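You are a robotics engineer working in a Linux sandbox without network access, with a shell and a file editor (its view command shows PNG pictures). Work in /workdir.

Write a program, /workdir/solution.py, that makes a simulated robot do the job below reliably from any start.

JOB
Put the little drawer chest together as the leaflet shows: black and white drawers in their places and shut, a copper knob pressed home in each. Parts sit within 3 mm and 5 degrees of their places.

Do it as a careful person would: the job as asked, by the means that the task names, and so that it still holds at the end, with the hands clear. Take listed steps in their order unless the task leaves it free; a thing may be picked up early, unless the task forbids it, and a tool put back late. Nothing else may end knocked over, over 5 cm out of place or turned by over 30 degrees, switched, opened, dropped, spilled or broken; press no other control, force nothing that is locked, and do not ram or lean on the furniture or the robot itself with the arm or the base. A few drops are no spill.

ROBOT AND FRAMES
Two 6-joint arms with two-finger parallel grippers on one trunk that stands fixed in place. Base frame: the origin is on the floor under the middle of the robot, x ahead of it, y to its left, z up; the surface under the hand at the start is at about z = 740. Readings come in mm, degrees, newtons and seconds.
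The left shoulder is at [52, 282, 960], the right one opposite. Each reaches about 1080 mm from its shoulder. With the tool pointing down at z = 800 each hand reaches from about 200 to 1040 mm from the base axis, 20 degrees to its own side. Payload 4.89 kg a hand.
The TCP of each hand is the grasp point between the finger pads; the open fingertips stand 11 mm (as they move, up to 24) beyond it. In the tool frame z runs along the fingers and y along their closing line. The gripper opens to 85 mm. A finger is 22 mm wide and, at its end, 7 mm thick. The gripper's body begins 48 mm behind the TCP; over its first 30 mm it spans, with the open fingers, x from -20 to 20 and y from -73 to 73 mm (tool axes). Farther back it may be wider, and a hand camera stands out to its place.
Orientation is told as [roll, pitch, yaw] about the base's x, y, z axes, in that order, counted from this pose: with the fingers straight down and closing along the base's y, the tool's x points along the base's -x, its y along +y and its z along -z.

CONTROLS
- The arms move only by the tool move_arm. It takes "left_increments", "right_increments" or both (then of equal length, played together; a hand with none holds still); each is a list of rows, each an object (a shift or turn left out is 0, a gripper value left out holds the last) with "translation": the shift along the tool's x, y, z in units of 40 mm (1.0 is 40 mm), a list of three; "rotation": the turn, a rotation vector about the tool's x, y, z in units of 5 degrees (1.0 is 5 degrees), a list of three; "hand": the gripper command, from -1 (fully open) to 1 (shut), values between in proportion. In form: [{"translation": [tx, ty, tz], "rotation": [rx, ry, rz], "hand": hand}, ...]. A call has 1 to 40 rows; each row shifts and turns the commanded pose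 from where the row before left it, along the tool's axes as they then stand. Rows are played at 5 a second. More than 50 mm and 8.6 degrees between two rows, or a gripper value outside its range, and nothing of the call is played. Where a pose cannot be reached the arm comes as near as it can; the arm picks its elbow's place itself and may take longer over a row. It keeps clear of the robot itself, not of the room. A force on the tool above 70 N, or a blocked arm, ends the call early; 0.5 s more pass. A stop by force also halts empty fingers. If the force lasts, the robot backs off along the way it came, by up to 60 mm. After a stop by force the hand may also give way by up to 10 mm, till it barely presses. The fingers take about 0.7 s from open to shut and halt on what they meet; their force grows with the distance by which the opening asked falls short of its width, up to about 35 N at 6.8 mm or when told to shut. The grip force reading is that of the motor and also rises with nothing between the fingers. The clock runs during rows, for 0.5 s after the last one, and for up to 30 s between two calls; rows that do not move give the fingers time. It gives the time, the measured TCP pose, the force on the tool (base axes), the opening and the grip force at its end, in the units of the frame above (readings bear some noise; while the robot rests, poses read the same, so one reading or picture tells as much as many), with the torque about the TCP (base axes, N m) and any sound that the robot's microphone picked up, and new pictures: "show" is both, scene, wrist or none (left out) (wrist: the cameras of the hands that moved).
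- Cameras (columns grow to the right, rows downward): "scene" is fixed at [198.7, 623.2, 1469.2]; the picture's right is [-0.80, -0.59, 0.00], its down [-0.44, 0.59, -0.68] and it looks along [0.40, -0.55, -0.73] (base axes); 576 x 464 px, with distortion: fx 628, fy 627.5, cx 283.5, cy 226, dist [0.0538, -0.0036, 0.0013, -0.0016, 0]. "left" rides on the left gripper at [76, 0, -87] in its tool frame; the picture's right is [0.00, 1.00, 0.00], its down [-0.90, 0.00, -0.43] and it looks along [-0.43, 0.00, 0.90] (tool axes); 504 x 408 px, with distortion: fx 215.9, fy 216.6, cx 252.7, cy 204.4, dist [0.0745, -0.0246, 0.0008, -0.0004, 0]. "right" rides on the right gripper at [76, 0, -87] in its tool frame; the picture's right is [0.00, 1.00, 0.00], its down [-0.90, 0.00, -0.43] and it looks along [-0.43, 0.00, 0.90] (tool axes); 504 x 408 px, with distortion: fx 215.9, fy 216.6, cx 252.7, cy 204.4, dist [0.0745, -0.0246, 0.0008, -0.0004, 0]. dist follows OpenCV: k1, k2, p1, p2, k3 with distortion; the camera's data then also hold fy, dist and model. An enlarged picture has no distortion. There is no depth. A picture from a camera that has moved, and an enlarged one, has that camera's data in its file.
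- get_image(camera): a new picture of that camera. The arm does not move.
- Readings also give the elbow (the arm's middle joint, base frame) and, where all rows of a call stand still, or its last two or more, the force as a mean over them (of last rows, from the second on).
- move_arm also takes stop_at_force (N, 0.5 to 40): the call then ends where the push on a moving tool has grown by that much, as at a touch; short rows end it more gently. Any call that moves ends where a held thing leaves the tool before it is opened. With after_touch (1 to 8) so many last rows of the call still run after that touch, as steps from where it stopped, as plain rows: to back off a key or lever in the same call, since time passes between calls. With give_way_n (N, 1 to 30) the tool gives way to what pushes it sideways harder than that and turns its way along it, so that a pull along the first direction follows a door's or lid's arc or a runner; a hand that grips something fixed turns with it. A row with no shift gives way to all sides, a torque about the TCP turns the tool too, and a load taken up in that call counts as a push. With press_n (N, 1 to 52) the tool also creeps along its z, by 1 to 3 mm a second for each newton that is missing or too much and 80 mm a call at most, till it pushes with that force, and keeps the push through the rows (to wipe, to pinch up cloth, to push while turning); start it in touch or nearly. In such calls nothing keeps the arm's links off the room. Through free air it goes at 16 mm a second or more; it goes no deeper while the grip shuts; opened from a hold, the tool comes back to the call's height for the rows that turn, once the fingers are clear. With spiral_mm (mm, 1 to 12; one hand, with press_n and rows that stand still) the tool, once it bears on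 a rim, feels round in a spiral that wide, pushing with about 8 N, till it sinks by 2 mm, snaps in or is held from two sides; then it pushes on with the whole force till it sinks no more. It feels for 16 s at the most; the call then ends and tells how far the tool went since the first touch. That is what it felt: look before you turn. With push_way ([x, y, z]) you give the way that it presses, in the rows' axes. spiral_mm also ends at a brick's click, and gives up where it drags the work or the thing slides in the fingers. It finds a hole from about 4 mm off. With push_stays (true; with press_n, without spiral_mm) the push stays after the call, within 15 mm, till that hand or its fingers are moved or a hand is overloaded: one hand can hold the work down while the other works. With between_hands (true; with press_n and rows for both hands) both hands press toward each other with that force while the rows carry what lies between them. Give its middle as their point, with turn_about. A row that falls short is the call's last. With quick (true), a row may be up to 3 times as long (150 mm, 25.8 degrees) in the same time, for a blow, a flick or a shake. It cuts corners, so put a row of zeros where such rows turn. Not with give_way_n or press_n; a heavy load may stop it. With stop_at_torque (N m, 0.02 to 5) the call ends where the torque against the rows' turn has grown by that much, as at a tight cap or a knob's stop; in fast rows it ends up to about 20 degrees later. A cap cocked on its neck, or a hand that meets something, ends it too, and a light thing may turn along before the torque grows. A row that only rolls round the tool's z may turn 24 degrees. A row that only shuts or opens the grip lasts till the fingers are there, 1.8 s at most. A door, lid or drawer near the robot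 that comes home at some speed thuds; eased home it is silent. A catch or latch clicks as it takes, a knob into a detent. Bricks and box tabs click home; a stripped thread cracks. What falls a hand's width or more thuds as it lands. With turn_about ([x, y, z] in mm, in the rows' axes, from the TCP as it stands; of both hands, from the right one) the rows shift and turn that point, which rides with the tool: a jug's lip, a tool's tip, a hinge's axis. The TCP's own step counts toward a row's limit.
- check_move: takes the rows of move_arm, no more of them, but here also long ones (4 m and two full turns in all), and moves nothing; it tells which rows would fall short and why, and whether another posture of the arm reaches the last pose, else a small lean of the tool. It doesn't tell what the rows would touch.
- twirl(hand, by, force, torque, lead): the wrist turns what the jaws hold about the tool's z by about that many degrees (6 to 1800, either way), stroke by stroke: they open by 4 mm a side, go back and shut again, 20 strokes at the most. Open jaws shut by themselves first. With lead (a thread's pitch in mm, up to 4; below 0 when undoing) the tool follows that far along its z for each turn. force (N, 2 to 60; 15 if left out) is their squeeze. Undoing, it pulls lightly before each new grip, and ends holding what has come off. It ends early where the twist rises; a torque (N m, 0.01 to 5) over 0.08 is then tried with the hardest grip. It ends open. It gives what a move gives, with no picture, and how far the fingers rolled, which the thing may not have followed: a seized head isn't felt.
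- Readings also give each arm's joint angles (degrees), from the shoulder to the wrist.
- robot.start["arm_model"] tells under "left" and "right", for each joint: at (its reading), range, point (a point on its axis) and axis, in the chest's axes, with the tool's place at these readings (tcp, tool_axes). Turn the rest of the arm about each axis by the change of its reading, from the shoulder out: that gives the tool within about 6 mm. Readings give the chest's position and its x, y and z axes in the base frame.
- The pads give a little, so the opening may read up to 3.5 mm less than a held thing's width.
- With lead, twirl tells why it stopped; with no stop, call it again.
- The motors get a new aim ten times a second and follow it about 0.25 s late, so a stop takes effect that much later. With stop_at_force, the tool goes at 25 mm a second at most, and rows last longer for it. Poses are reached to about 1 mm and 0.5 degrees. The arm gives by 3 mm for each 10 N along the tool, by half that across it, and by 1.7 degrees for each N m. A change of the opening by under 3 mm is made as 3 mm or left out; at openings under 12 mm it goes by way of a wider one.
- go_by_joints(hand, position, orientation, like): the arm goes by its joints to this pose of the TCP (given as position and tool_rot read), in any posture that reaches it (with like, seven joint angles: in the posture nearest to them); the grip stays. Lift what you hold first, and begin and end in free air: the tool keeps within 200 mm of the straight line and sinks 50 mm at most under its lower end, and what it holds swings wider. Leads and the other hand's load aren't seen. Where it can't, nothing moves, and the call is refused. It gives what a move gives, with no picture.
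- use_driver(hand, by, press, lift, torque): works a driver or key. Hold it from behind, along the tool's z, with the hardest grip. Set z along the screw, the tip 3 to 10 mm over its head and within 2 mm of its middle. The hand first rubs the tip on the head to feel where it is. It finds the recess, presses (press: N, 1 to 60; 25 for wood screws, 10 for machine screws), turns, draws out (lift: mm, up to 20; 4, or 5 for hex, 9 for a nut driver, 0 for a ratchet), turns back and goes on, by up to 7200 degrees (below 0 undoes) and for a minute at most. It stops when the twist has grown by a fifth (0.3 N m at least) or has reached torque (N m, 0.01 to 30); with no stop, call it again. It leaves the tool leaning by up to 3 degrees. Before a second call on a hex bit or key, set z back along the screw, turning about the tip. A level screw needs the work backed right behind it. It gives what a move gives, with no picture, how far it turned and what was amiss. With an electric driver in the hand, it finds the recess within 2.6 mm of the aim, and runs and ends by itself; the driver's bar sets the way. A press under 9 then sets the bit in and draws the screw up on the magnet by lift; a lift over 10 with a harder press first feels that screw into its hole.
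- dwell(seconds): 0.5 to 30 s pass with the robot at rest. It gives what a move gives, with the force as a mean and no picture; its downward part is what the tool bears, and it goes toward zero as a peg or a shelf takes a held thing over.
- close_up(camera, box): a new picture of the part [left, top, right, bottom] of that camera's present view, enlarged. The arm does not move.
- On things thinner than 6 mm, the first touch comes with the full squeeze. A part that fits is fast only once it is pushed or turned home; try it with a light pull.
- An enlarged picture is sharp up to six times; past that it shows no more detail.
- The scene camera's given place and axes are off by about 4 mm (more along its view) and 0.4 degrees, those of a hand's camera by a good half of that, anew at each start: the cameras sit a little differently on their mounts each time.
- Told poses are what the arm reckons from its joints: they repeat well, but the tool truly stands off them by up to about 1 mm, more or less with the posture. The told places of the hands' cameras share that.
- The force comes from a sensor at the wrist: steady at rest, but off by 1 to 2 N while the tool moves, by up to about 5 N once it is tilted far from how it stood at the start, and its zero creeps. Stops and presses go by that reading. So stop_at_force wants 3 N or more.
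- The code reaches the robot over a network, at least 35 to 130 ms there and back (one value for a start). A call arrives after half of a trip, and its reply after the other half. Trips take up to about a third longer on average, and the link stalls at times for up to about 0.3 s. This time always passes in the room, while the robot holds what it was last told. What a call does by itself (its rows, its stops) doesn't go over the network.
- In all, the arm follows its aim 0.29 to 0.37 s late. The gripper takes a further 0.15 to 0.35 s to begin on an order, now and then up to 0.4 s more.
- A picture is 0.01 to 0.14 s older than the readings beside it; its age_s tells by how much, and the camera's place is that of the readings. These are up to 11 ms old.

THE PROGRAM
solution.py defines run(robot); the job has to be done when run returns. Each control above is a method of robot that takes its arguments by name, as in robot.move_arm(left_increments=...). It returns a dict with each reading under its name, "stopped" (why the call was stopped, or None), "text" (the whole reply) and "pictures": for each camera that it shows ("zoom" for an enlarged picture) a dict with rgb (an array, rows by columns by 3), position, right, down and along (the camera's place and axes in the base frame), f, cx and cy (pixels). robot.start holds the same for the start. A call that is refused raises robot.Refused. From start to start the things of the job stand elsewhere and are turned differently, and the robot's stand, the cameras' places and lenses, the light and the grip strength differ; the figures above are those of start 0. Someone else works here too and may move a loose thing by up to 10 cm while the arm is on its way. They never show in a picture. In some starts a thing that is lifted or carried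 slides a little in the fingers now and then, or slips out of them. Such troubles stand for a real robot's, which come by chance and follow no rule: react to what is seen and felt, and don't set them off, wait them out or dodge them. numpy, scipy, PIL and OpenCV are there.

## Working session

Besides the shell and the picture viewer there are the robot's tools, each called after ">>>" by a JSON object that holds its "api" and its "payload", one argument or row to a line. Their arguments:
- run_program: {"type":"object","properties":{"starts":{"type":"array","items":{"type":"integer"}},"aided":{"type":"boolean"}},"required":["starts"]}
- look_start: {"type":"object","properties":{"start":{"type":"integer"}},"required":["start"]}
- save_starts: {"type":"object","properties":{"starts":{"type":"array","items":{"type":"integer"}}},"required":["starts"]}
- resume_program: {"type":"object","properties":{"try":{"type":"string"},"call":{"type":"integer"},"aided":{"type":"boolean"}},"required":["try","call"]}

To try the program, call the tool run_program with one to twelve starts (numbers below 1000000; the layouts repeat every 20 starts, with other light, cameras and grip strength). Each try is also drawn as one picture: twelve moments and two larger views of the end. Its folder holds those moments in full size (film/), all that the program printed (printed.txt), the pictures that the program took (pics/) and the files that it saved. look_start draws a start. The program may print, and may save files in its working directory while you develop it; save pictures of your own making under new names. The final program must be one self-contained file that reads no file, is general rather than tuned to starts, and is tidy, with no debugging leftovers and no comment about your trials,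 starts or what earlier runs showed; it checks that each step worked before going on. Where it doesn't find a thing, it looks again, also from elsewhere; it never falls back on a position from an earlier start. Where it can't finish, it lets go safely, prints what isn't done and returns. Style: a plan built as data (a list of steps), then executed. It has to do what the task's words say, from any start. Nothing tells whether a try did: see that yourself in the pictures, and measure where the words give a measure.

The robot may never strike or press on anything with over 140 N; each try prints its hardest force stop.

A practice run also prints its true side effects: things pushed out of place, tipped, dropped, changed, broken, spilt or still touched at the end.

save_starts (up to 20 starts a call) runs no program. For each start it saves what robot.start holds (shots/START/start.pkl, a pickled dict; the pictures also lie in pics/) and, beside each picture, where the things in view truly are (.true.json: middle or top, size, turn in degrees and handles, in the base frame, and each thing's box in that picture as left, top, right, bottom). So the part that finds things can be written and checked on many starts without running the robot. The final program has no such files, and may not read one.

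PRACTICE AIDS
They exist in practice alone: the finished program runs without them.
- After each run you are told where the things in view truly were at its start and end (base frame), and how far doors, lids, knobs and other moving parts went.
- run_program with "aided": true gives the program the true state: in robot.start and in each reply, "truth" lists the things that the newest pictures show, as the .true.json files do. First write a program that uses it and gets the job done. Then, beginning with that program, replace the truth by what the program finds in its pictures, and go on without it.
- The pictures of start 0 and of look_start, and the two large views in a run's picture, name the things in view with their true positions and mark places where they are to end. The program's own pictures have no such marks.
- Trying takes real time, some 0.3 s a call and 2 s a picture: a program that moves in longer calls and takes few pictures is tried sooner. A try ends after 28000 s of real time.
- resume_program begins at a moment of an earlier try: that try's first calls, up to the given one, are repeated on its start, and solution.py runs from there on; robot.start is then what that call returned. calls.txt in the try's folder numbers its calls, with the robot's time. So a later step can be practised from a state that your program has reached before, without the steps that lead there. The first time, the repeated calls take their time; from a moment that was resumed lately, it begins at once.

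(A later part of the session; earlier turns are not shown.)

```bash
cd /workdir && cat src/a_base.py src/b_arm.py src/c_shapes.py
```

```text
"""Puts the little drawer chest together: four drawers into the frame, then a knob into each.

Lengths are in mm, angles in degrees, forces in newtons. Places are 4 x 4 frames in the robot's base
frame. A hand's frame has its origin at the TCP, z toward the wrist and x away from its camera. The
frames of the chest and the drawers lie under their middles with x from front to back; a knob's frame
lies at its middle with x toward the peg.
"""
import heapq
import itertools
from collections.abc import Callable
from contextlib import suppress
from dataclasses import dataclass

import cv2
import numpy as np
from numpy.linalg import inv, norm
from scipy.spatial.transform import Rotation

TABLE = 740.0
SIDES = {"left": 1, "right": -1}
OTHER = {"left": "right", "right": "left"}
HAND_TO_TOOL = np.diag([-1.0, 1.0, -1.0])


class Trouble(Exception):
    """A step did not go as it should."""


# ---------------------------------------------------------------- frames

def frame(x=0.0, y=0.0, z=0.0, roll=0.0, pitch=0.0, yaw=0.0):
    place = np.eye(4)
    place[:3, :3] = Rotation.from_euler("xyz", [roll, pitch, yaw], degrees=True).as_matrix()
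    place[:3, 3] = x, y, z
    return place


def figures(place):
    """The six figures that frame() takes."""
    return np.r_[place[:3, 3], Rotation.from_matrix(place[:3, :3]).as_euler("xyz", degrees=True)]


def apply(place, points):
    return np.asarray(points, float) @ place[:3, :3].T + place[:3, 3]


def wrap(angle):
    return (angle + 180.0) % 360.0 - 180.0


def apart(a, b):
    """The distance and the angle between two frames."""
    turn = Rotation.from_matrix(a[:3, :3].T @ b[:3, :3])
    return norm(a[:3, 3] - b[:3, 3]), np.degrees(turn.magnitude())


def raised(place, by):
    return frame(z=by) @ place


# ---------------------------------------------------------------- the shape of the arms

def fingertip(gap):
    """How far the fingertips stand beyond the TCP at this opening."""
    return np.sqrt(57.15 ** 2 - (gap / 2 - 4.9) ** 2) - 32.2


def hand_spheres(gap):
    """Rows of x, y, z and radius that cover the gripper and its camera."""
    tip, y = -fingertip(gap), gap / 2
    elbow = np.array([y + 25, tip + 50])
    root = np.array([55 + gap / 12, 64 + gap / 3.6])
    half = [(x, y + 3.5, tip + z, 3.5) for x in (-7.5, 0, 7.5) for z in (3.5, 9, 15, 21, 27, 34)]
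    half += [(x, y + 9, tip + z, 5) for x in (-4, 4) for z in (20, 28, 36)]
    half += [(x, y + 8, tip + 45, 8) for x in (-7, 7)]
    half += [(x, *(elbow + share * (root - elbow)), 8) for x in (-7, 7) for share in (0, 0.33, 0.67, 1)]
    half += [(x, y / 2 + 10, tip / 2 + 62, 12) for x in (-8, 8)] + [(0, 25, 90, 24)]
    half += [(47, y, z, 7) for y in (4, 11) for z in (87, 100, 113)]
    whole = [(0, 0, 115, 43), (0, 0, 155, 43), (0, 0, 195, 45), (-84, 0, 102, 25), (-55, 0, 125, 22)]
    return np.array(half + [(x, -y, z, r) for x, y, z, r in half] + whole)


def heading(side, place):
    """The direction of the arm's plane, in degrees, with the hand at this place."""
    x, y, _ = apply(place, [0, 0, 242]) - [60, 420 * SIDES[side], 0]
    return np.degrees(np.arctan2(y, x) + SIDES[side] * np.arcsin(134 / max(np.hypot(x, y), 134)))


def arm_spheres(side, place):
    """Spheres that cover the links with the hand at this place, or None if it is out of reach."""
    up, back = np.array([0.0, 0.0, 1.0]), place[:3, 2]
    ahead, across = frame(yaw=heading(side, place))[:3, :2].T
    inward = -SIDES[side] * across
    base, wrist = np.array([60, 420 * SIDES[side], 960]), apply(place, [0, 0, 242])
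    link = np.cross(across, back)
    link /= norm(link)
    fore = wrist - 100 * link - 134 * inward
    span = norm(fore - base)
    if not 230 < span < 800 or link @ place[:3, 0] < np.cos(np.radians(168)) or abs(across @ back) > 0.9:
        return None
    rise = np.arctan2((fore - base) @ up, (fore - base) @ ahead)
    rise += np.arccos((425 ** 2 + span ** 2 - 392 ** 2) / (2 * 425 * span))
    elbow = base + 425 * (np.cos(rise) * ahead + np.sin(rise) * up)
    links = [(wrist - 20 * back, wrist + 25 * back, 48, 2), (wrist - 50 * link, wrist - 120 * link, 48, 3),
             (fore + 80 * inward, fore - 10 * inward, 48, 3), (fore, elbow, 50, 8),
             (elbow + 138 * inward, base + 138 * inward, 65, 6)]
    return np.array([(*point, radius) for a, b, radius, count in links for point in np.linspace(a, b, count)])


def placed(place, spheres):
    return np.c_[apply(place, spheres[:, :3]), spheres[:, 3]]


def tween(side, places, step, turn):
    """Frames along straight legs through these places; the hand never turns past the end of its wrist."""
    marks = [figures(place) for place in places]
    for mark, place in zip(marks, places):
        mark[5] = heading(side, place) + wrap(mark[5] - heading(side, place))
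    legs = []
    for a, b in zip(marks, marks[1:]):
        count = int(max(norm(b[:3] - a[:3]) / step, norm(b[3:] - a[3:]) / turn)) + 1
        legs += [frame(*mark) for mark in np.linspace(a, b, count + 1)]
    return legs


# ---------------------------------------------------------------- the shapes of the things

def box(x0, x1, y0, y1, z0, z1):
    """A box as the frame at its middle and its half sizes."""
    return frame((x0 + x1) / 2, (y0 + y1) / 2, (z0 + z1) / 2), np.abs([x1 - x0, y1 - y0, z1 - z0]) / 2


def box_lines(solid):
    corners = apply(solid[0], solid[1] * list(itertools.product((-1, 1), repeat=3)))
    return [(corners[i], corners[i + bit]) for i in range(8) for bit in (1, 2, 4) if not i & bit]


def loop(*corners):
    return list(zip(corners, corners[1:] + corners[:1]))


def mirrored(lines):
    return lines + [np.multiply(line, [1, -1, 1]) for line in lines]


def dotted(lines, spacing):
    """Rows of a point and the line's direction, all along these lines."""
    rows = []
    for a, b in np.array(lines, float):
        count = max(2, round(norm(b - a) / spacing))
        rows += [(*(a + (b - a) * (i + 1) / (count + 1)), *(b - a) / norm(b - a)) for i in range(count)]
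    return np.array(rows)


def ring(x, z, radius, count):
    """The same for a circle about a line along x."""
    turns = np.linspace(0, 2 * np.pi, count, endpoint=False)
    return np.array([(x, radius * c, z + radius * s, 0, -s, c) for c, s in zip(np.cos(turns), np.sin(turns))])


CHEST_FRONT, CHEST_BACK, CHEST_TOP = -47.7, 48.2, 115.5
CHEST_RADIUS = 84.0
DRAWER_FRONT, HOLE_HEIGHT = -47.0, 20.0
KNOB_END, KNOB_TIP = -15.5, 15.5
KNOB_PROFILE = np.array([(KNOB_END, 8), (-13.5, 10), (-2.2, 10), (0.7, 6), (4, 8), (5.5, 8),
                         (5.51, 3.95), (12, 3.95), (KNOB_TIP, 2.7)])
KNOB_HEAD = [(x, y, 0) for x in range(-13, -2, 2) for y in range(-7, 8, 2)]
KNOB_HOME = frame(DRAWER_FRONT - 5.5, 0, HOLE_HEIGHT)
GRIP_WIDTH = {"drawer": 56.4, "knob": 20.0}
RESTING_HEIGHT = {"chest": 0.0, "drawer": 0.0, "knob": 10.0, "block": 0.0}

SOLIDS = {
    "chest": [box(-50.4, 50.4, -66.7, 66.7, 111.5, CHEST_TOP), box(CHEST_FRONT, CHEST_BACK, -63.7, 63.7, 16, 111.5)],
    "drawer": [box(DRAWER_FRONT, -43.2, -29.9, 29.9, 0, 44), box(-43.2, 42, -28.2, 28.2, 0, 40),
               box(42, 47, -26.2, 26.2, 2, 38)],
    "knob": [box(KNOB_END, 5.5, -10, 10, -10, 10), box(5.5, KNOB_TIP, -4, 4, -4, 4)],
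    "block": [box(-90, 90, -20, 20, 0, 16)],
}
SOLIDS["chest"] += [box(x - 7, x + 7, y - 7, y + 7, 0, 16) for x in (-38, 38) for y in (-52, 52)]

CUBBY_LINES = mirrored([line for low, high in ((19.5, 62), (65.5, 108)) for line in loop(
    (CHEST_FRONT, 1.8, low), (CHEST_FRONT, 60.2, low), (CHEST_FRONT, 60.2, high), (CHEST_FRONT, 1.8, high))])
DIVIDER_LINES = mirrored([((CHEST_FRONT, 1.8, 22), (CHEST_FRONT, 1.8, 102)), ((CHEST_FRONT, 4, 62), (CHEST_FRONT, 56, 62)),
                          ((CHEST_FRONT, 4, 65.5), (CHEST_FRONT, 56, 65.5))])
EDGES = {
    "chest": dotted(box_lines(SOLIDS["chest"][0]) + box_lines(SOLIDS["chest"][1]) + CUBBY_LINES, 4),
    "drawer": np.r_[
        dotted(box_lines(SOLIDS["drawer"][0]) + box_lines(SOLIDS["drawer"][2])[-2:]
               + mirrored([((-43.2, 28.2, 0), (42, 28.2, 0)), ((-43.2, 28.2, 40), (42, 28.2, 40)),
                           ((42, 28.2, 0), (42, 28.2, 40)), ((47, 26.2, 2), (47, 26.2, 38)),
                           ((-43.2, 25.2, 40), (41.8, 25.2, 40)), ((41.8, 0, 40), (41.8, 25.2, 40))]), 3.5),
        ring(DRAWER_FRONT, HOLE_HEIGHT, 5.1, 20)],
    "block": dotted(box_lines(SOLIDS["block"][0]), 5),
}


def knob_edges(eye):
    """The rims and the outline of a knob that can be seen from this eye, in the knob's frame."""
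    lines = []
    for (x0, r0), (x1, r1) in zip(KNOB_PROFILE, KNOB_PROFILE[1:]):
        graze = (r0 + (r1 - r0) / (x1 - x0) * (eye[0] - x0)) / np.hypot(*eye[1:])
        if abs(graze) < 1:
            for turn in np.arctan2(eye[2], eye[1]) + np.array([-1, 1]) * np.arccos(graze):
                lines.append([(x, r * np.cos(turn), r * np.sin(turn)) for x, r in ((x0, r0), (x1, r1))])
    rims = [ring(x, 0, r, int(4 * r)) for x, r in KNOB_PROFILE[[0, 1, 2, 5, 8]]]
    edges = np.vstack(rims + ([dotted(lines, 0.8)] if lines else []))
    toward = (eye - edges[:, :3]) / norm(eye - edges[:, :3], axis=1, keepdims=True)
    trail = edges[:, None, :3] + np.arange(0.7, 32, 0.7)[:, None] * toward[:, None]
    inside = norm(trail[..., 1:], axis=2) < np.interp(trail[..., 0], *KNOB_PROFILE.T, left=0, right=0) - 0.08
    return edges[~inside.any(axis=1)]


def finger_edges(gap):
    tip, y = -fingertip(gap), gap / 2
    root = tip + 37.5
    return dotted(mirrored([
        ((-11, y + 1.4, tip + 5), (-11, y + 1.4, root)), ((-11, y + 6.5, tip + 5), (-11, y + 6.5, root)),
        ((11, y, tip + 5), (11, y, root)), ((-11, y + 1.4, root), (-11, y + 6.5, root)),
        ((-6, y, tip), (6, y, tip)), ((-11, y, tip + 3.7), (-11, y + 6.5, tip + 3.7))]), 0.8)


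def hand_solids(gap):
    """Boxes that cover what the hand hides from its own camera."""
    tip, y = -fingertip(gap), gap / 2
    fingers = [box(-width, width, side * y, side * (y + thick), tip + low, 55)
               for side in (-1, 1) for width, thick, low in ((11, 7, 0), (8, 14, 14), (16, 34, 40))]
    knuckle = np.array([0, y / 2 + 40 + gap / 24, tip / 2 + 57 + gap / 7.2, gap * 0.8 - 55])
    knuckles = [(frame(*knuckle * [1, side, 1, side]), np.array([15, 9, 32])) for side in (-1, 1)]
    return fingers + knuckles + [box(-20, 20, -75, 75, 53, 80)]


def moved(place, solids):
    return [(place @ middle, half) for middle, half in solids]


def hidden(points, eye, solids):
    """Which points lie behind one of these boxes."""
    behind = np.zeros(len(points), bool)
    for middle, half in solids:
        start = apply(inv(middle), points)
        way = apply(inv(middle), eye) - start + 1e-9
        enter, leave = np.sort([(0.35 - half - start) / way, (half - 0.35 - start) / way], axis=0)
        behind |= (leave.min(axis=1) > np.maximum(enter.max(axis=1), 0)) & (enter.max(axis=1) < 1)
    return behind


def clearance(spheres, solids):
    """The least distance between these spheres and these boxes."""
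    least = np.inf
    for middle, half in solids:
        beyond = np.abs((spheres[:, :3] - middle[:3, 3]) @ middle[:3, :3]) - half
        distance = norm(np.maximum(beyond, 0), axis=1) + np.minimum(beyond.max(axis=1), 0)
        least = min(least, (distance - spheres[:, 3]).min())
    return least


@dataclass(eq=False)
class Thing:
    kind: str
    place: np.ndarray
    colour: str = ""
    seen_from: np.ndarray = None

    @property
    def solids(self):
        return moved(self.place, SOLIDS[self.kind])

    @property
    def points(self):
        """Spheres of no size all through it, in its own frame."""
        points = [apply(middle, list(itertools.product(*[np.linspace(-h, h, int(h / 7) + 2) for h in half])))
                  for middle, half in SOLIDS[self.kind]]
        return np.pad(np.vstack(points), ((0, 0), (0, 1)))

    def edges(self, place, eye):
        """Its edges that it does not hide itself, were it at this place."""
        eye = apply(inv(place), eye)
        if self.kind == "knob":
            return knob_edges(eye)
        return EDGES[self.kind][~hidden(EDGES[self.kind][:, :3], eye, SOLIDS[self.kind])]
```

```bash
cd /workdir && cat src/j_chest.py src/k_fit.py src/l_plan.py
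```

```text
# ---------------------------------------------------------------- standing the chest where both arms can work

SITE_X, SITE_Y = (500, 640), (10, 190)
CREEP = 25.0
STANDOFF = 2.0


def work_space(site):
    """The boxes that the chest at this site, and the parts on their way into it, take up."""
    return moved(site, [box(-56, 66, -70, 70, 0, CHEST_TOP), box(-175, 0, -76, 76, 0, 60)])


def backstop(chest, slot, standoff):
    """The left hand with its fingers behind the chest, in line with this slot's knob."""
    tips = frame(CHEST_BACK + standoff, slot.y, slot.z + HOLE_HEIGHT, pitch=15)
    return chest @ tips @ frame(11, 0, fingertip(OPENING["knob"]) - 4)


def fixed_solids(scene):
    return scene.solids(without=[thing for thing in scene.things if thing.kind != "block"])


def good_site(job, site):
    x, y, *_, yaw = figures(site)
    if not (SITE_X[0] - 25 < x < SITE_X[1] + CREEP + 15 and SITE_Y[0] - 25 < y < SITE_Y[1] + 25 and abs(yaw) < 12):
        return False
    solids = fixed_solids(job.scene)
    return not in_the_way(job.scene.lying("block"), work_space(site)[1:]) and all(
        job.left.room(backstop(site, slot, 15), OPENING["knob"], solids) > 5 for slot in job.scene.slots)


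def in_the_way(things, solids):
    return [thing for thing in things if clearance(placed(thing.place, thing.points), solids) < 0]


def slide_and_turn(start, site):
    """The chest's places as it is slid to the site and then turned there."""
    start, site = figures(resting("chest", start)), figures(site)
    slid, turned = np.r_[site[:3], start[3:]], np.r_[site[:5], start[5] + wrap(site[5] - start[5])]
    slide = np.linspace(start, slid, int(norm(slid - start) / 25) + 2)
    turn = np.linspace(slid, turned, int(abs(turned[5] - slid[5]) / 10) + 2)
    return [frame(*mark) for mark in np.r_[slide, turn[1:]]]


def hemmed_by_chest(scene, site):
    solids = moved(site, SOLIDS["chest"][:2])
    return [part for part in scene.parts if apart(part.place, site)[0] < 200 and hemmed_in(part, solids)]


def obstructing(scene, site, keep_out):
    """The parts that lie in these boxes or that the chest at this site would hem in."""
    return list(dict.fromkeys(in_the_way(scene.parts, keep_out) + hemmed_by_chest(scene, site)))


def choose_site(job):
    """The site that asks for the least moving of things; gives it with the boxes that must be clear."""
    scene, here = job.scene, job.scene.chest.place
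    front = -75 if any(slot.knob for slot in scene.slots) else -55
    stuck = hemmed_by_chest(scene, here)
    options = []
    for site in [here] + [frame(x, y, TABLE) for x in np.linspace(*SITE_X, 8) for y in np.linspace(*SITE_Y, 10)]:
        if good_site(job, site) and good_site(job, site @ frame(CREEP)):
            way = [] if site is here else slide_and_turn(here, site)[1:]
            keep_out = padded(work_space(site), 8) + [moved(place, [box(front, 55, -71, 71, 0, 60)])[0] for place in way]
            cost = sum(2000 if part in stuck else 120 for part in obstructing(scene, site, keep_out))
            cost += 2000 * len(in_the_way(scene.lying("block"), keep_out)) + 100 * bool(way) + apart(here, site)[0]
            options.append((cost, site, keep_out))
    if not options:
        raise Trouble("there is no room for the chest")
    return min(options, key=lambda option: option[0])[1:]


def chest_ready(job):
    scene, here = job.scene, job.scene.chest.place
    return good_site(job, here) and not obstructing(scene, here, work_space(here)[1:])


def guide_chest(job, site):
    """Slides and turns the chest with the open fingers pressed on its top."""
    scene, chest = job.scene, job.scene.chest
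    solids = scene.solids(without=[chest, *scene.fitted])
    for arm, turn in itertools.product(job.nearest_arms(chest.place), (0, 180)):
        hold = frame(z=CHEST_TOP + fingertip(OPEN), yaw=turn)
        if all(arm.room(place @ hold, OPEN, solids) > 5 for place in slide_and_turn(chest.place, site)):
            break
    else:
        raise Trouble("no hand can turn the chest")
    arm.take_turn()
    arm.travel(raised(chest.place @ hold, 90), gap=OPEN)
    job.measure(arm, chest)
    arm.move(raised(chest.place @ hold, 25), step=20)
    job.measure(arm, chest)
    if arm.feel(raised(chest.place @ hold, -6), force=4, step=3):
        raise Trouble("the fingers did not meet the chest's top")
    touch = arm.place[2, 3]
    arm.play([{}] * 6, press_n=13)
    path = [at_level(place @ hold, arm.place[2, 3]) for place in slide_and_turn(chest.place, site)[1:]]
    rows = [step for step in arm.rows(path, step=7) if norm(step.get("translation", 0)) + norm(step.get("rotation", 0)) > 1e-3]
    arm.play(rows, press_n=13)
    scene.update(chest, resting("chest", arm.place @ inv(hold)))
    arm.move(at_level(arm.place, touch + 15), step=4)
    arm.move(raised(arm.place, 75))
    job.measure(arm, chest)
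    scene.front_known = False


def set_up_chest(job):
    """Makes room and brings the chest to a site, one thing at a time."""
    site, keep_out = choose_site(job)
    stuck = hemmed_by_chest(job.scene, job.scene.chest.place)
    if blocking := [part for part in obstructing(job.scene, site, keep_out) if part not in stuck]:
        relocate(job, blocking, keep_out)
    else:
        guide_chest(job, site)


# ---------------------------------------------------------------- looking at what is in the chest

STAYED = (3, 3, 1.1, 0, 0, 1)
IN_CHEST = (5, 1.1, 1.1, 0.3, 0.7, 0.7)
IN_DRAWER = (3, 1.1, 1.1, 0, 2, 2)
TIGHT_PART = 4.0
GIVE = 0.7


def stands_out(thing, home):
    """How far a drawer or a knob is short of this place."""
    return -(inv(home) @ thing.place)[0, 3]


def drawer_out(job, slot):
    return stands_out(slot.drawer, slot.seat(job.scene.chest))


def drawer_shut(job, slot):
    return slot.drawer and drawer_out(job, slot) < (1.4 if slot.pressed else 2.0)


def in_slot(seat, out):
    """The place of a drawer that stands out this far; past its middle it tips till it jams."""
    tilt = np.degrees(2.5 / (88 - out)) if out > 45 else 0
    return seat @ frame(-43.2, pitch=-tilt) @ frame(43.2 - out)


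def face_front(job, arm):
    """Measures the chest with the hand that will work on it, so that its camera's errors cancel."""
    arm.take_turn()
    arm.hop(job.scene.chest.place @ frame(-105, 0, 140, pitch=-25), gap=OPEN)
    job.measure(arm, job.scene.chest)


def measure_drawer(job, arm, slot):
    """Measures a drawer in its slot. One that stood far out and does not show has fallen."""
    seat, out = slot.seat(job.scene.chest), drawer_out(job, slot)
    try:
        job.measure(arm, slot.drawer, IN_CHEST, [in_slot(seat, x) for x in range(0, 73, 8) if -20 < x - out < 30])
    except Trouble:
        if out > 30:
            slot.drawer = None
        raise


def measure_knob(job, arm, slot):
    """Measures a knob, which tells best where its drawer is. One that was not fast and does not show has fallen."""
    seat, out = slot.seat(job.scene.chest), drawer_out(job, slot)
    guesses = [seat @ frame(-x) @ KNOB_HOME for x in range(0, 73, 4) if -20 < x - out < 20]
    try:
        job.measure(arm, slot.knob, IN_DRAWER, guesses)
    except Trouble:
        if not slot.pressed:
            slot.knob = None
        raise
    out = stands_out(slot.knob, seat @ KNOB_HOME)
    slot.pressed = slot.pressed or out < 1
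    slot.drawer.place = seat @ frame(-out if slot.pressed else min(TIGHT_PART - out, 0))


def measure_slot(job, arm, slot):
    face_front(job, arm)
    (measure_knob if slot.knob else measure_drawer)(job, arm, slot)


def inspect(job):
    face_front(job, job.right)
    for slot in job.scene.slots:
        measure_knob(job, job.right, slot)
    job.inspected = True


# ---------------------------------------------------------------- the drawers

def along_chest(job, place, by):
    return frame(*job.scene.chest.place[:3, 0] * by) @ place


def pusher(face):
    """The shut hand whose leading fingertips touch this point, pushing along its x."""
    return face @ frame(pitch=-28) @ frame(-11, 0, fingertip(0) - 2)


def insert_drawer(job, slot):
    """Slides a drawer in as far as the fingers allow."""
    scene, chest = job.scene, job.scene.chest
    arm, drawer = choose_part(job, "drawer", slot.colour)
    if not arm:
        return

    def hand(out):
        return slot.seat(chest) @ frame(-out, 0, 0.8) @ inv(arm.in_hand)

    face_front(job, arm)
    pick_up(job, arm, drawer, FITTING_GRIP["drawer"])
    arm.travel(hand(112))
    for out in (104, 97):
        check_grip(job, arm)
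        arm.move(hand(out), step=10)
    arm.settle(hand(97))
    fingers = apply(inv(arm.in_hand), [11, 0, -fingertip(GRIP_WIDTH["drawer"])])[0]
    try:
        for out in (68, max(fingers - DRAWER_FRONT + 3, 35)):
            if not arm.feel(hand(out), force=7, step=3):
                raise Trouble("the drawer does not go in")
            if apart(job.locate(arm, chest, STAYED), chest.place)[0] > 4:
                raise Trouble("the drawer pushes the chest along")
    except Trouble:
        if arm.held:
            arm.move(along_chest(job, arm.place, -65), step=8)
        else:
            slot.drawer = drawer
        raise
    scene.loose.remove(drawer)
    arm.held, slot.drawer = None, drawer
    arm.set_gap(68)
    arm.move(raised(along_chest(job, arm.place, -60), 12), step=10)


def shut_drawer(job, slot):
    """Pushes a drawer in, on its front or on its knob, till the chest just begins to slide."""
    arm = next((arm for arm in job.arms.values() if not arm.parked), job.right)
    measure_slot(job, arm, slot)
    spot = inv(slot.drawer.place) @ slot.knob.place @ frame(KNOB_END) if slot.knob else frame(DRAWER_FRONT, 0, 31)
    seat = slot.seat(job.scene.chest)

    def hand(out):
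        return pusher(seat @ frame(-out) @ frame(*spot[:3, 3]))

    job.inspected = False
    arm.hop(hand(drawer_out(job, slot) + 15), gap=0)
    arm.feel(hand(-2), force=8, step=4)
    job.scene.update(slot.drawer, seat @ frame(-2))
    arm.move(along_chest(job, arm.place, -30), step=10)
    measure_slot(job, arm, slot)


# ---------------------------------------------------------------- the knobs

def place_backstop(job, slot):
    """Stands the left fingers just behind the chest, going by the left camera."""
    arm, expected = job.left, job.scene.chest.place
    arm.travel(raised(backstop(expected, slot, 14), 95), gap=OPENING["knob"])
    chest = job.locate(arm, job.scene.chest)
    if apart(chest, expected)[0] > 6:
        raise Trouble("the chest has been moved")
    if not arm.feel(backstop(chest, slot, 12), force=7):
        raise Trouble("the left hand met something behind the chest")
    arm.move(backstop(chest, slot, STANDOFF), step=3)
    arm.settle(backstop(chest, slot, STANDOFF))


def push(job, forces):
    """Presses toward the backstop with each force in turn till a snap is heard, and eases off; tells whether one was."""
    arm, chest = job.right, job.scene.chest
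    way = (HAND_TO_TOOL @ arm.place[:3, :3].T @ chest.place[:3, 0]).tolist()
    job.inspected = False
    if arm.feel(along_chest(job, arm.place, 35), force=5, step=2):
        raise Trouble("the push met nothing")
    job.scene.update(chest, along_chest(job, chest.place, STANDOFF))
    for force in forces:
        arm.play([{}] * 10, press_n=force, push_way=way)
        if snapped := "snap" in arm.heard:
            break
    felt = -np.dot(arm.reads("ft_force"), chest.place[:3, 0])
    arm.move(along_chest(job, arm.place, -GIVE * max(felt - 3, 0)), step=2)
    return snapped


def stand_back(job, slot):
    """Takes both hands off the chest and looks at the slot."""
    job.right.move(along_chest(job, job.right.place, -35), step=8)
    job.left.move(along_chest(job, job.left.place, 14), step=5)
    measure_slot(job, job.right, slot)


def insert_knob(job, slot):
    """Pushes a knob into its hole as hard as the grip allows."""
    scene = job.scene
    arm, knob = choose_part(job, "knob")
    if not arm:
        return

    def hand(out):
        x, y, z, *_ = figures(inv(scene.chest.place) @ slot.drawer.place @ KNOB_HOME)
        return scene.chest.place @ frame(x - out, y, z) @ inv(arm.in_hand)

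    measure_slot(job, arm, slot)
    pick_up(job, arm, knob, FITTING_GRIP["knob"])
    arm.travel(hand(45))
    check_grip(job, arm)
    place_backstop(job, slot)
    arm.move(hand(20), step=8)
    check_grip(job, arm)
    arm.move(hand(14), step=5)
    arm.settle(hand(14))
    try:
        slot.pressed = push(job, (14, 24))
    finally:
        if slot.pressed or not arm.held or -3 < stands_out(knob, slot.drawer.place @ KNOB_HOME) < 7.5:
            scene.loose.remove(knob)
            arm.held, slot.knob = None, knob
    if arm.held:
        arm.move(along_chest(job, arm.place, -35), step=5)
        raise Trouble("the knob did not go into its hole")
    arm.set_gap(OPENING["knob"])
    stand_back(job, slot)


def press_knob(job, slot):
    """Presses on a knob's end with the shut fingers, harder than a grip can."""
    arm = job.right
    measure_slot(job, arm, slot)
    end = job.scene.chest.place @ frame(*apply(inv(job.scene.chest.place) @ slot.knob.place, [KNOB_END, 0, 0]))
    arm.hop(pusher(end @ frame(-20)), gap=0)
    place_backstop(job, slot)
    arm.move(pusher(end @ frame(-3)), step=5)
    arm.settle(pusher(end @ frame(-3)))
    slot.pressed = push(job, (28, 36, 44, 52))
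    stand_back(job, slot)


# ---------------------------------------------------------------- getting out of trouble

def empty_hands(job):
    """Puts what is held down at a free spot; where that fails, right under the hand."""
    for arm in job.arms.values():
        if arm.held:
            with suppress(Trouble):
                measure_held(job, arm)
                spot = free_spot(job, arm, arm.held, inv(arm.in_hand), work_space(job.scene.chest.place))
                if spot is not None and arm.load_height > 3:
                    put_down(job, arm, spot)
        if arm.held:
            arm.set_down()


def lift_hands(job):
    """Takes the hands up from among the things and away."""
    for arm in job.arms.values():
        if arm.place[2, 3] < TABLE + 150:
            if arm.gap > 10:
                arm.set_gap(min(arm.gap + 15, OPEN))
            arm.move(at_level(arm.place, TABLE + 190), step=15)
    park(job)
    job.troubled = False


# ---------------------------------------------------------------- the plan

@dataclass
class Step:
    name: str
    action: Callable
    done: Callable
    tries: int = 12


def make_plan(job):
    """The steps in their order. The first two have work to do only after something went wrong."""
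    scene, arms = job.scene, job.arms.values()

    def for_slot(slot, name, action, done):
        return Step(name.format(slot.name), lambda job: action(job, slot), lambda: done(slot))

    plan = [Step("put down what is held", empty_hands, lambda: not any(arm.held for arm in arms), tries=20),
            Step("lift the hands", lift_hands, lambda: not job.troubled, tries=50),
            Step("calibrate the cameras", calibrate, lambda: all(arm.correction is not None for arm in arms)),
            Step("find the parts", survey, lambda: job.surveyed, tries=30),
            Step("find the chest's front", find_front, lambda: scene.front_known, tries=50),
            Step("stand the chest facing the robot", set_up_chest, lambda: chest_ready(job), tries=30)]
    for slot in scene.slots:
        plan += [for_slot(slot, "put in the {} drawer", insert_drawer, lambda slot: slot.drawer),
                 for_slot(slot, "shut the {} drawer", shut_drawer, lambda slot: drawer_shut(job, slot))]
    for slot in scene.slots:
        plan += [for_slot(slot, "put in the {} knob", insert_knob, lambda slot: slot.knob),
                 for_slot(slot, "press the {} knob home", press_knob, lambda slot: slot.pressed)]
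    return plan + [Step("check the whole chest", inspect, lambda: job.inspected),
                   Step("take the hands away", park, lambda: all(arm.parked for arm in arms))]


def run(robot):
    """Always works on the first step that is not done, so that what has come undone is done again."""
    job = Job(robot)
    plan = make_plan(job)
    while step := next((step for step in plan if not step.done()), None):
        if not step.tries:
            for tidy_up in (empty_hands, lift_hands):
                with suppress(Trouble):
                    tidy_up(job)
            print("Not done:", "; ".join(step.name for step in plan if not step.done()))
            return
        step.tries -= 1
        try:
            step.action(job)
        except Trouble as trouble:
            print(f"{step.name}: {trouble}")
            job.troubled, job.surveyed, job.inspected = True, False, False
    print("The chest is put together.")
```

```bash
cd /workdir && cat src/d_vision.py src/e_spot.py src/f_scene.py
```

```text
# ---------------------------------------------------------------- pictures

def edge_field(rgb, blur):
    """For each pixel a complex number: its size tells how clear an edge is, its angle is twice the normal's."""
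    smooth = cv2.GaussianBlur(np.sqrt(rgb + 8), (0, 0), blur)
    slope = cv2.Sobel(smooth, -1, 1, 0) + 1j * cv2.Sobel(smooth, -1, 0, 1)
    power = (np.abs(slope) ** 2).sum(axis=2)
    return (slope ** 2).sum(axis=2) / (power + 4 * np.median(power[power > 1e-6]) + 0.5)


def sample(image, pixels):
    pixels = np.atleast_2d(pixels[..., 0]), np.atleast_2d(pixels[..., 1])
    return cv2.remap(image, *np.float32(pixels), cv2.INTER_LINEAR, borderMode=cv2.BORDER_REPLICATE)


def camera_frame(picture):
    return np.vstack([np.column_stack([picture[key] for key in ("right", "down", "along", "position")]), (0, 0, 0, 1)])


class View:
    """An enlarged picture, which has no distortion, and the camera that took it."""

    def __init__(self, picture, correction, solids):
        self.rgb = picture["rgb"].astype(np.float32)
        self.size = np.array(self.rgb.shape[1::-1])
        self.axes = camera_frame(picture)[:3, :3]
        self.eye = picture["position"] + correction
        self.focal, self.centre = picture["f"], np.array([picture["cx"], picture["cy"]])
        self.solids = solids
        self.field = edge_field(self.rgb, 0.9)

    def project(self, points):
        seen = (np.asarray(points, float) - self.eye) @ self.axes
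        return self.centre + self.focal * seen[..., :2] / np.maximum(seen[..., 2:], 1)

    def shows(self, points, border=3):
        pixels = self.project(points)
        return ((pixels > border) & (pixels < self.size - border)).all(axis=-1)

    def at_height(self, pixel, z):
        way = self.axes @ np.r_[(pixel - self.centre) / self.focal, 1]
        return self.eye + way * (z - self.eye[2]) / way[2]

    def colour(self, points):
        return np.median(sample(self.rgb, self.project(points))[0], axis=0)

    def trace(self, edges, place):
        """Where these edges fall, their normals, and how the six figures of a small move shift them."""
        pixels = self.project(apply(place, edges[:, :3]))
        along = (self.project(apply(place, edges[:, :3] + 0.1 * edges[:, 3:])) - pixels) @ [1, 1j]
        shifts = [self.project(apply(place @ frame(*nudge), edges[:, :3])) - pixels for nudge in 0.1 * np.eye(6)]
        return pixels, 1j * along / (np.abs(along) + 1e-9), 10 * np.stack(shifts, axis=2)

    def match(self, pixels, normals, blur):
        """How well the picture's edges agree with these, from -1 to 1, for each set of pixels."""
        field = cv2.GaussianBlur(np.dstack([self.field.real, self.field.imag]).astype(np.float32), (0, 0), blur)
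        return ((sample(field, pixels) @ [1, 1j]) * np.conj(normals ** 2)).real.mean(axis=1)

    def offsets(self, pixels, normals, reach):
        """How far along each normal the nearest clear edge lies, and where there is one."""
        steps = np.arange(-reach - 1, reach + 1.1, 0.5)
        smooth = cv2.GaussianBlur(np.sqrt(self.rgb + 8), (0, 0), 0.7)
        lines = [(pixels @ [1, 1j])[:, None] + (steps + aside) * normals[:, None] for aside in (-1.5j, 0, 1.5j)]
        profile = sum(sample(smooth, np.dstack([line.real, line.imag])) for line in lines) / 3
        slope = norm(profile[:, 2:] - profile[:, :-2], axis=2)
        before, here, after, steps = slope[:, :-2], slope[:, 1:-1], slope[:, 2:], steps[2:-2]
        merit = ((here > before) & (here >= after) & (here > 0.2)) * np.sqrt(here) * np.exp(-(steps / reach) ** 2)
        exact = steps + 0.25 * (before - after) / np.minimum(before - 2 * here + after, -1e-6)
        return exact[np.arange(len(pixels)), merit.argmax(axis=1)], merit.max(axis=1) > 0

    def search(self, edges, place, span, radius):
        """The best place on a grid that shifts the edges by up to this many pixels."""
        pixels, normals, shifts = self.trace(edges[::1 + len(edges) // 150], place)
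        pitch = radius / 3 / np.abs(shifts).max(axis=1).mean(axis=0)
        counts = np.minimum(np.round(span / pitch), 3) * (span > 1)
        grid = pitch * np.array(list(itertools.product(*[np.arange(-count, count + 1) for count in counts])))
        trials = pixels + np.einsum("npk,gk->gnp", shifts, grid)
        return place @ frame(*grid[self.match(trials, normals, max(radius / 6, 1)).argmax()])

    def refine(self, edges, place, guess, span):
        """Least squares on the distances to the picture's edges, with a pull toward the guess."""
        stiffness = np.diag(1 / (span + 1e-4) ** 2)
        for reach in (4, 3, 2, 2):
            pixels, normals, shifts = self.trace(edges, place)
            offsets, found = self.offsets(pixels, normals, reach)
            effect = shifts[:, 0] * normals.real[:, None] + shifts[:, 1] * normals.imag[:, None]
            step, astray = np.zeros(6), figures(inv(guess) @ place)
            for _ in range(6):
                weighted = effect.T * found / (1 + (3 * (offsets - effect @ step) / reach) ** 2) / 4
                step = np.linalg.solve(weighted @ effect + stiffness, weighted @ offsets - stiffness @ astray)
            place = place @ frame(*step)
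        return place

    def fit(self, edges_at, guess, span, solids=()):
        """Moves a shape from the guess till its edges lie on the picture's; gives its place and the match.

        span tells how far each of the six figures may be off. Near and far searches are both tried.
        """
        def in_sight(place):
            edges = edges_at(place, self.eye)
            points = apply(place, edges[:, :3])
            sight = edges[:, :3] - apply(inv(place), self.eye)
            end_on = np.abs((sight * edges[:, 3:]).sum(axis=1)) > 0.965 * norm(sight, axis=1)
            return edges[self.shows(points) & ~end_on & ~hidden(points, self.eye, solids)]

        def attempt(radii):
            place = guess
            for radius in radii:
                place = self.search(expected, place, span, radius)
            edges = in_sight(place)
            if len(edges) < 20:
                return guess, 0.0
            place = self.refine(edges, place, guess, span)
            lengthwise = np.abs(edges[:, 3]) > 0.7
            groups = [group for group in (edges[lengthwise], edges[~lengthwise]) if len(group) >= 10]
            matches = [self.match(*self.trace(group, place)[:2], 0.5)[0] for group in (edges, *groups)]
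            return place, min(matches[0], min(matches) + 0.15) - 0.04 * norm(figures(inv(guess) @ place)[:3] / span[:3])

        span, expected = np.array(span, float), in_sight(guess)
        if len(expected) < 20:
            return guess, 0.0
        widest = (np.abs(self.trace(expected, guess)[2]).max(axis=1).mean(axis=0) * span).max()
        radii = np.geomspace(max(widest, 6), 6, 2 + int(np.log(max(widest, 6) / 6)))
        return max((attempt(radii[first:]) for first in range(len(radii))), key=lambda fit: fit[1])


# ---------------------------------------------------------------- spotting things in an overview

CELL, CELLS = 2.0, 400
TOP_FACES = {"chest": (100.8, 133.4, CHEST_TOP), "block": (180, 40, 16), "drawer": (90, 55, 41)}


def from_above(view, height):
    """The view laid flat on a level plane, rows along x and columns along y, and each cell's point."""
    steps = CELL * (np.arange(CELLS) - CELLS / 2)
    points = view.at_height(view.size / 2, TABLE + height) + np.dstack(np.meshgrid(steps, steps, 0, indexing="ij"))
    return sample(view.rgb, view.project(points)), points


def padded(solids, by):
    return [(middle, half + by) for middle, half in solids]


def uncovered(mask, points, view, solids):
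    """The mask without the cells that are out of the view or behind these boxes."""
    mask = mask & view.shows(points)
    mask[mask] = ~hidden(points[mask], view.eye, padded(solids, 4))
    return mask


def spot_faces(view, length, width, height):
    """Frames on the table under level rectangles of this size and height, the clearest first."""
    rgb, points = from_above(view, height)
    field = edge_field(rgb, 0.6) * view.shows(points)
    best, best_yaw = np.zeros((CELLS, CELLS), np.float32), np.zeros((CELLS, CELLS))
    for yaw in range(0, 180, 4):
        turn = cv2.getRotationMatrix2D((CELLS / 2, CELLS / 2), -yaw, 1)
        aligned = cv2.warpAffine(np.float32((field * np.exp(2j * np.radians(yaw))).real), turn, (CELLS, CELLS))
        ends = cv2.dilate(cv2.blur(-aligned, (int(width / CELL), 1)), np.ones((3, 1)))
        sides = cv2.dilate(cv2.blur(aligned, (1, int(length / CELL))), np.ones((1, 3)))
        four = [np.roll(image, s * round(size / CELL / 2), axis)
                for axis, (image, size) in enumerate(((ends, length), (sides, width))) for s in (-1, 1)]
        score = (np.min(four, axis=0) + np.mean(four, axis=0)) / 2
        score = cv2.warpAffine(score, turn, (CELLS, CELLS), flags=cv2.WARP_INVERSE_MAP | cv2.INTER_LINEAR)
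        best_yaw[score > best] = yaw
        best = np.maximum(best, score)
    found = []
    while best.max() > 0.6 and len(found) < 8:
        cell = np.unravel_index(best.argmax(), best.shape)
        found.append(frame(*points[cell][:2], TABLE, yaw=best_yaw[cell]))
        best[norm(points - points[cell], axis=2) < 0.7 * width] = 0
    return found


def redness(rgb):
    return (rgb[..., 0] + 5) / (rgb[..., 2] + 5)


def coppery(rgb):
    return rgb[..., 0] > 1.25 * rgb[..., 1]


def spot_knobs(view, solids):
    """Frames at the small copper-coloured patches."""
    rgb, points = from_above(view, RESTING_HEIGHT["knob"])
    copper = coppery(rgb) & (redness(rgb) > 1.7 * redness(np.median(view.rgb, axis=(0, 1))))
    copper = cv2.morphologyEx(np.uint8(uncovered(copper, points, view, solids)), cv2.MORPH_CLOSE, np.ones((3, 3)))
    count, labels = cv2.connectedComponents(copper)
    patches = [points[labels == label] for label in range(1, count)]
    return [frame(*patch.mean(axis=0)) for patch in patches if 200 < len(patch) * CELL ** 2 < 1400]


def spot_leaflet_feet(view, solids):
    """The ends of straight edges across the table that are longer than any part, the nearest first."""
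    rgb, points = from_above(view, 0)
    edges = uncovered(edge_field(rgb, 0.6).real < -0.75, points, view, solids)
    lines = cv2.HoughLinesP(np.uint8(edges), 1, np.pi / 360, 80, minLineLength=200 / CELL, maxLineGap=3)
    ends = [points[line[0, [1, 3]], line[0, [0, 2]]] for line in ([] if lines is None else lines)]
    across = [pair for pair in ends if np.ptp(pair[:, 0]) < 0.25 * np.ptp(pair[:, 1])]
    return sorted(across, key=lambda pair: pair[:, 0].sum())


def leaflet_solid(foot):
    """A thick slab under the sloping face of a leaflet that stands on this line."""
    a, b = sorted(foot, key=lambda end: end[1])
    yaw = np.degrees(np.arctan2(a[0] - b[0], b[1] - a[1]))
    return moved(frame(*(a + b) / 2, pitch=22, yaw=yaw), [box(-2, 200, *(norm(b - a) / 2 + 8) * np.r_[-1, 1], 0, 300)])[0]


# ---------------------------------------------------------------- what is known of the table

SHUT = -4.5


@dataclass(eq=False)
class Slot:
    """A place in the chest and what has been put there."""
    name: str
    colour: str
    y: float
    z: float
    drawer: Thing = None
    knob: Thing = None
    pressed: bool = False

    def seat(self, chest):
        return chest.place @ frame(SHUT, self.y, self.z)


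def leaflet_slots():
    """The drawers' places in the leaflet's order; left and right as seen from the front."""
    return [Slot("bottom left", "black", 31, 19.5), Slot("bottom right", "white", -31, 19.5),
            Slot("top left", "white", 31, 65.5), Slot("top right", "black", -31, 65.5)]


class Scene:
    def __init__(self):
        self.chest = Thing("chest", frame())
        self.slots = leaflet_slots()
        self.loose, self.leaflets = [], []
        self.chest_seen = self.front_known = False

    @property
    def fitted(self):
        return [thing for slot in self.slots for thing in (slot.drawer, slot.knob) if thing]

    @property
    def parts(self):
        return [thing for thing in self.loose if thing.kind != "block"]

    @property
    def things(self):
        return self.loose + ([self.chest] + self.fitted if self.chest_seen else [])

    def solids(self, without=()):
        solids = [solid for thing in self.things if thing not in without for solid in thing.solids]
        return solids + [leaflet_solid(foot) for foot in self.leaflets]

    def lying(self, kind, colour=""):
        return [thing for thing in self.loose if (thing.kind, thing.colour) == (kind, colour)]

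    def missing(self):
        """The kinds of part that are still needed and not all found."""
        needed = [("drawer", slot.colour) for slot in self.slots if not slot.drawer]
        needed += [("knob", "") for slot in self.slots if not slot.knob]
        short = {kind for kind, colour in needed if len(self.lying(kind, colour)) < needed.count((kind, colour))}
        return short if self.chest_seen else short | {"chest"}

    def update(self, thing, place):
        """Notes a thing's new place; what sits in it goes along."""
        riders = self.fitted if thing is self.chest else [s.knob for s in self.slots if s.drawer is thing and s.knob]
        for rider in riders:
            rider.place = place @ inv(thing.place) @ rider.place
        thing.place = place

    def add_leaflet(self, foot, eye):
        """Joins a piece of a leaflet's foot to a known one; lines printed on a known leaflet are left out."""
        for index, known in enumerate(self.leaflets):
            ends = np.array(sorted([*known, *foot], key=lambda end: end[1]))
            line = np.interp(ends[:, 1], ends[[0, -1], 1], ends[[0, -1], 0])
            if np.ptp(ends[:, 1]) < 450 and np.abs(ends[:, 0] - line).max() < 8:
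                self.leaflets[index] = ends[[0, -1]]
                return
        if not hidden(foot.mean(axis=0, keepdims=True), eye, [leaflet_solid(known) for known in self.leaflets])[0]:
            self.leaflets.append(foot)
```

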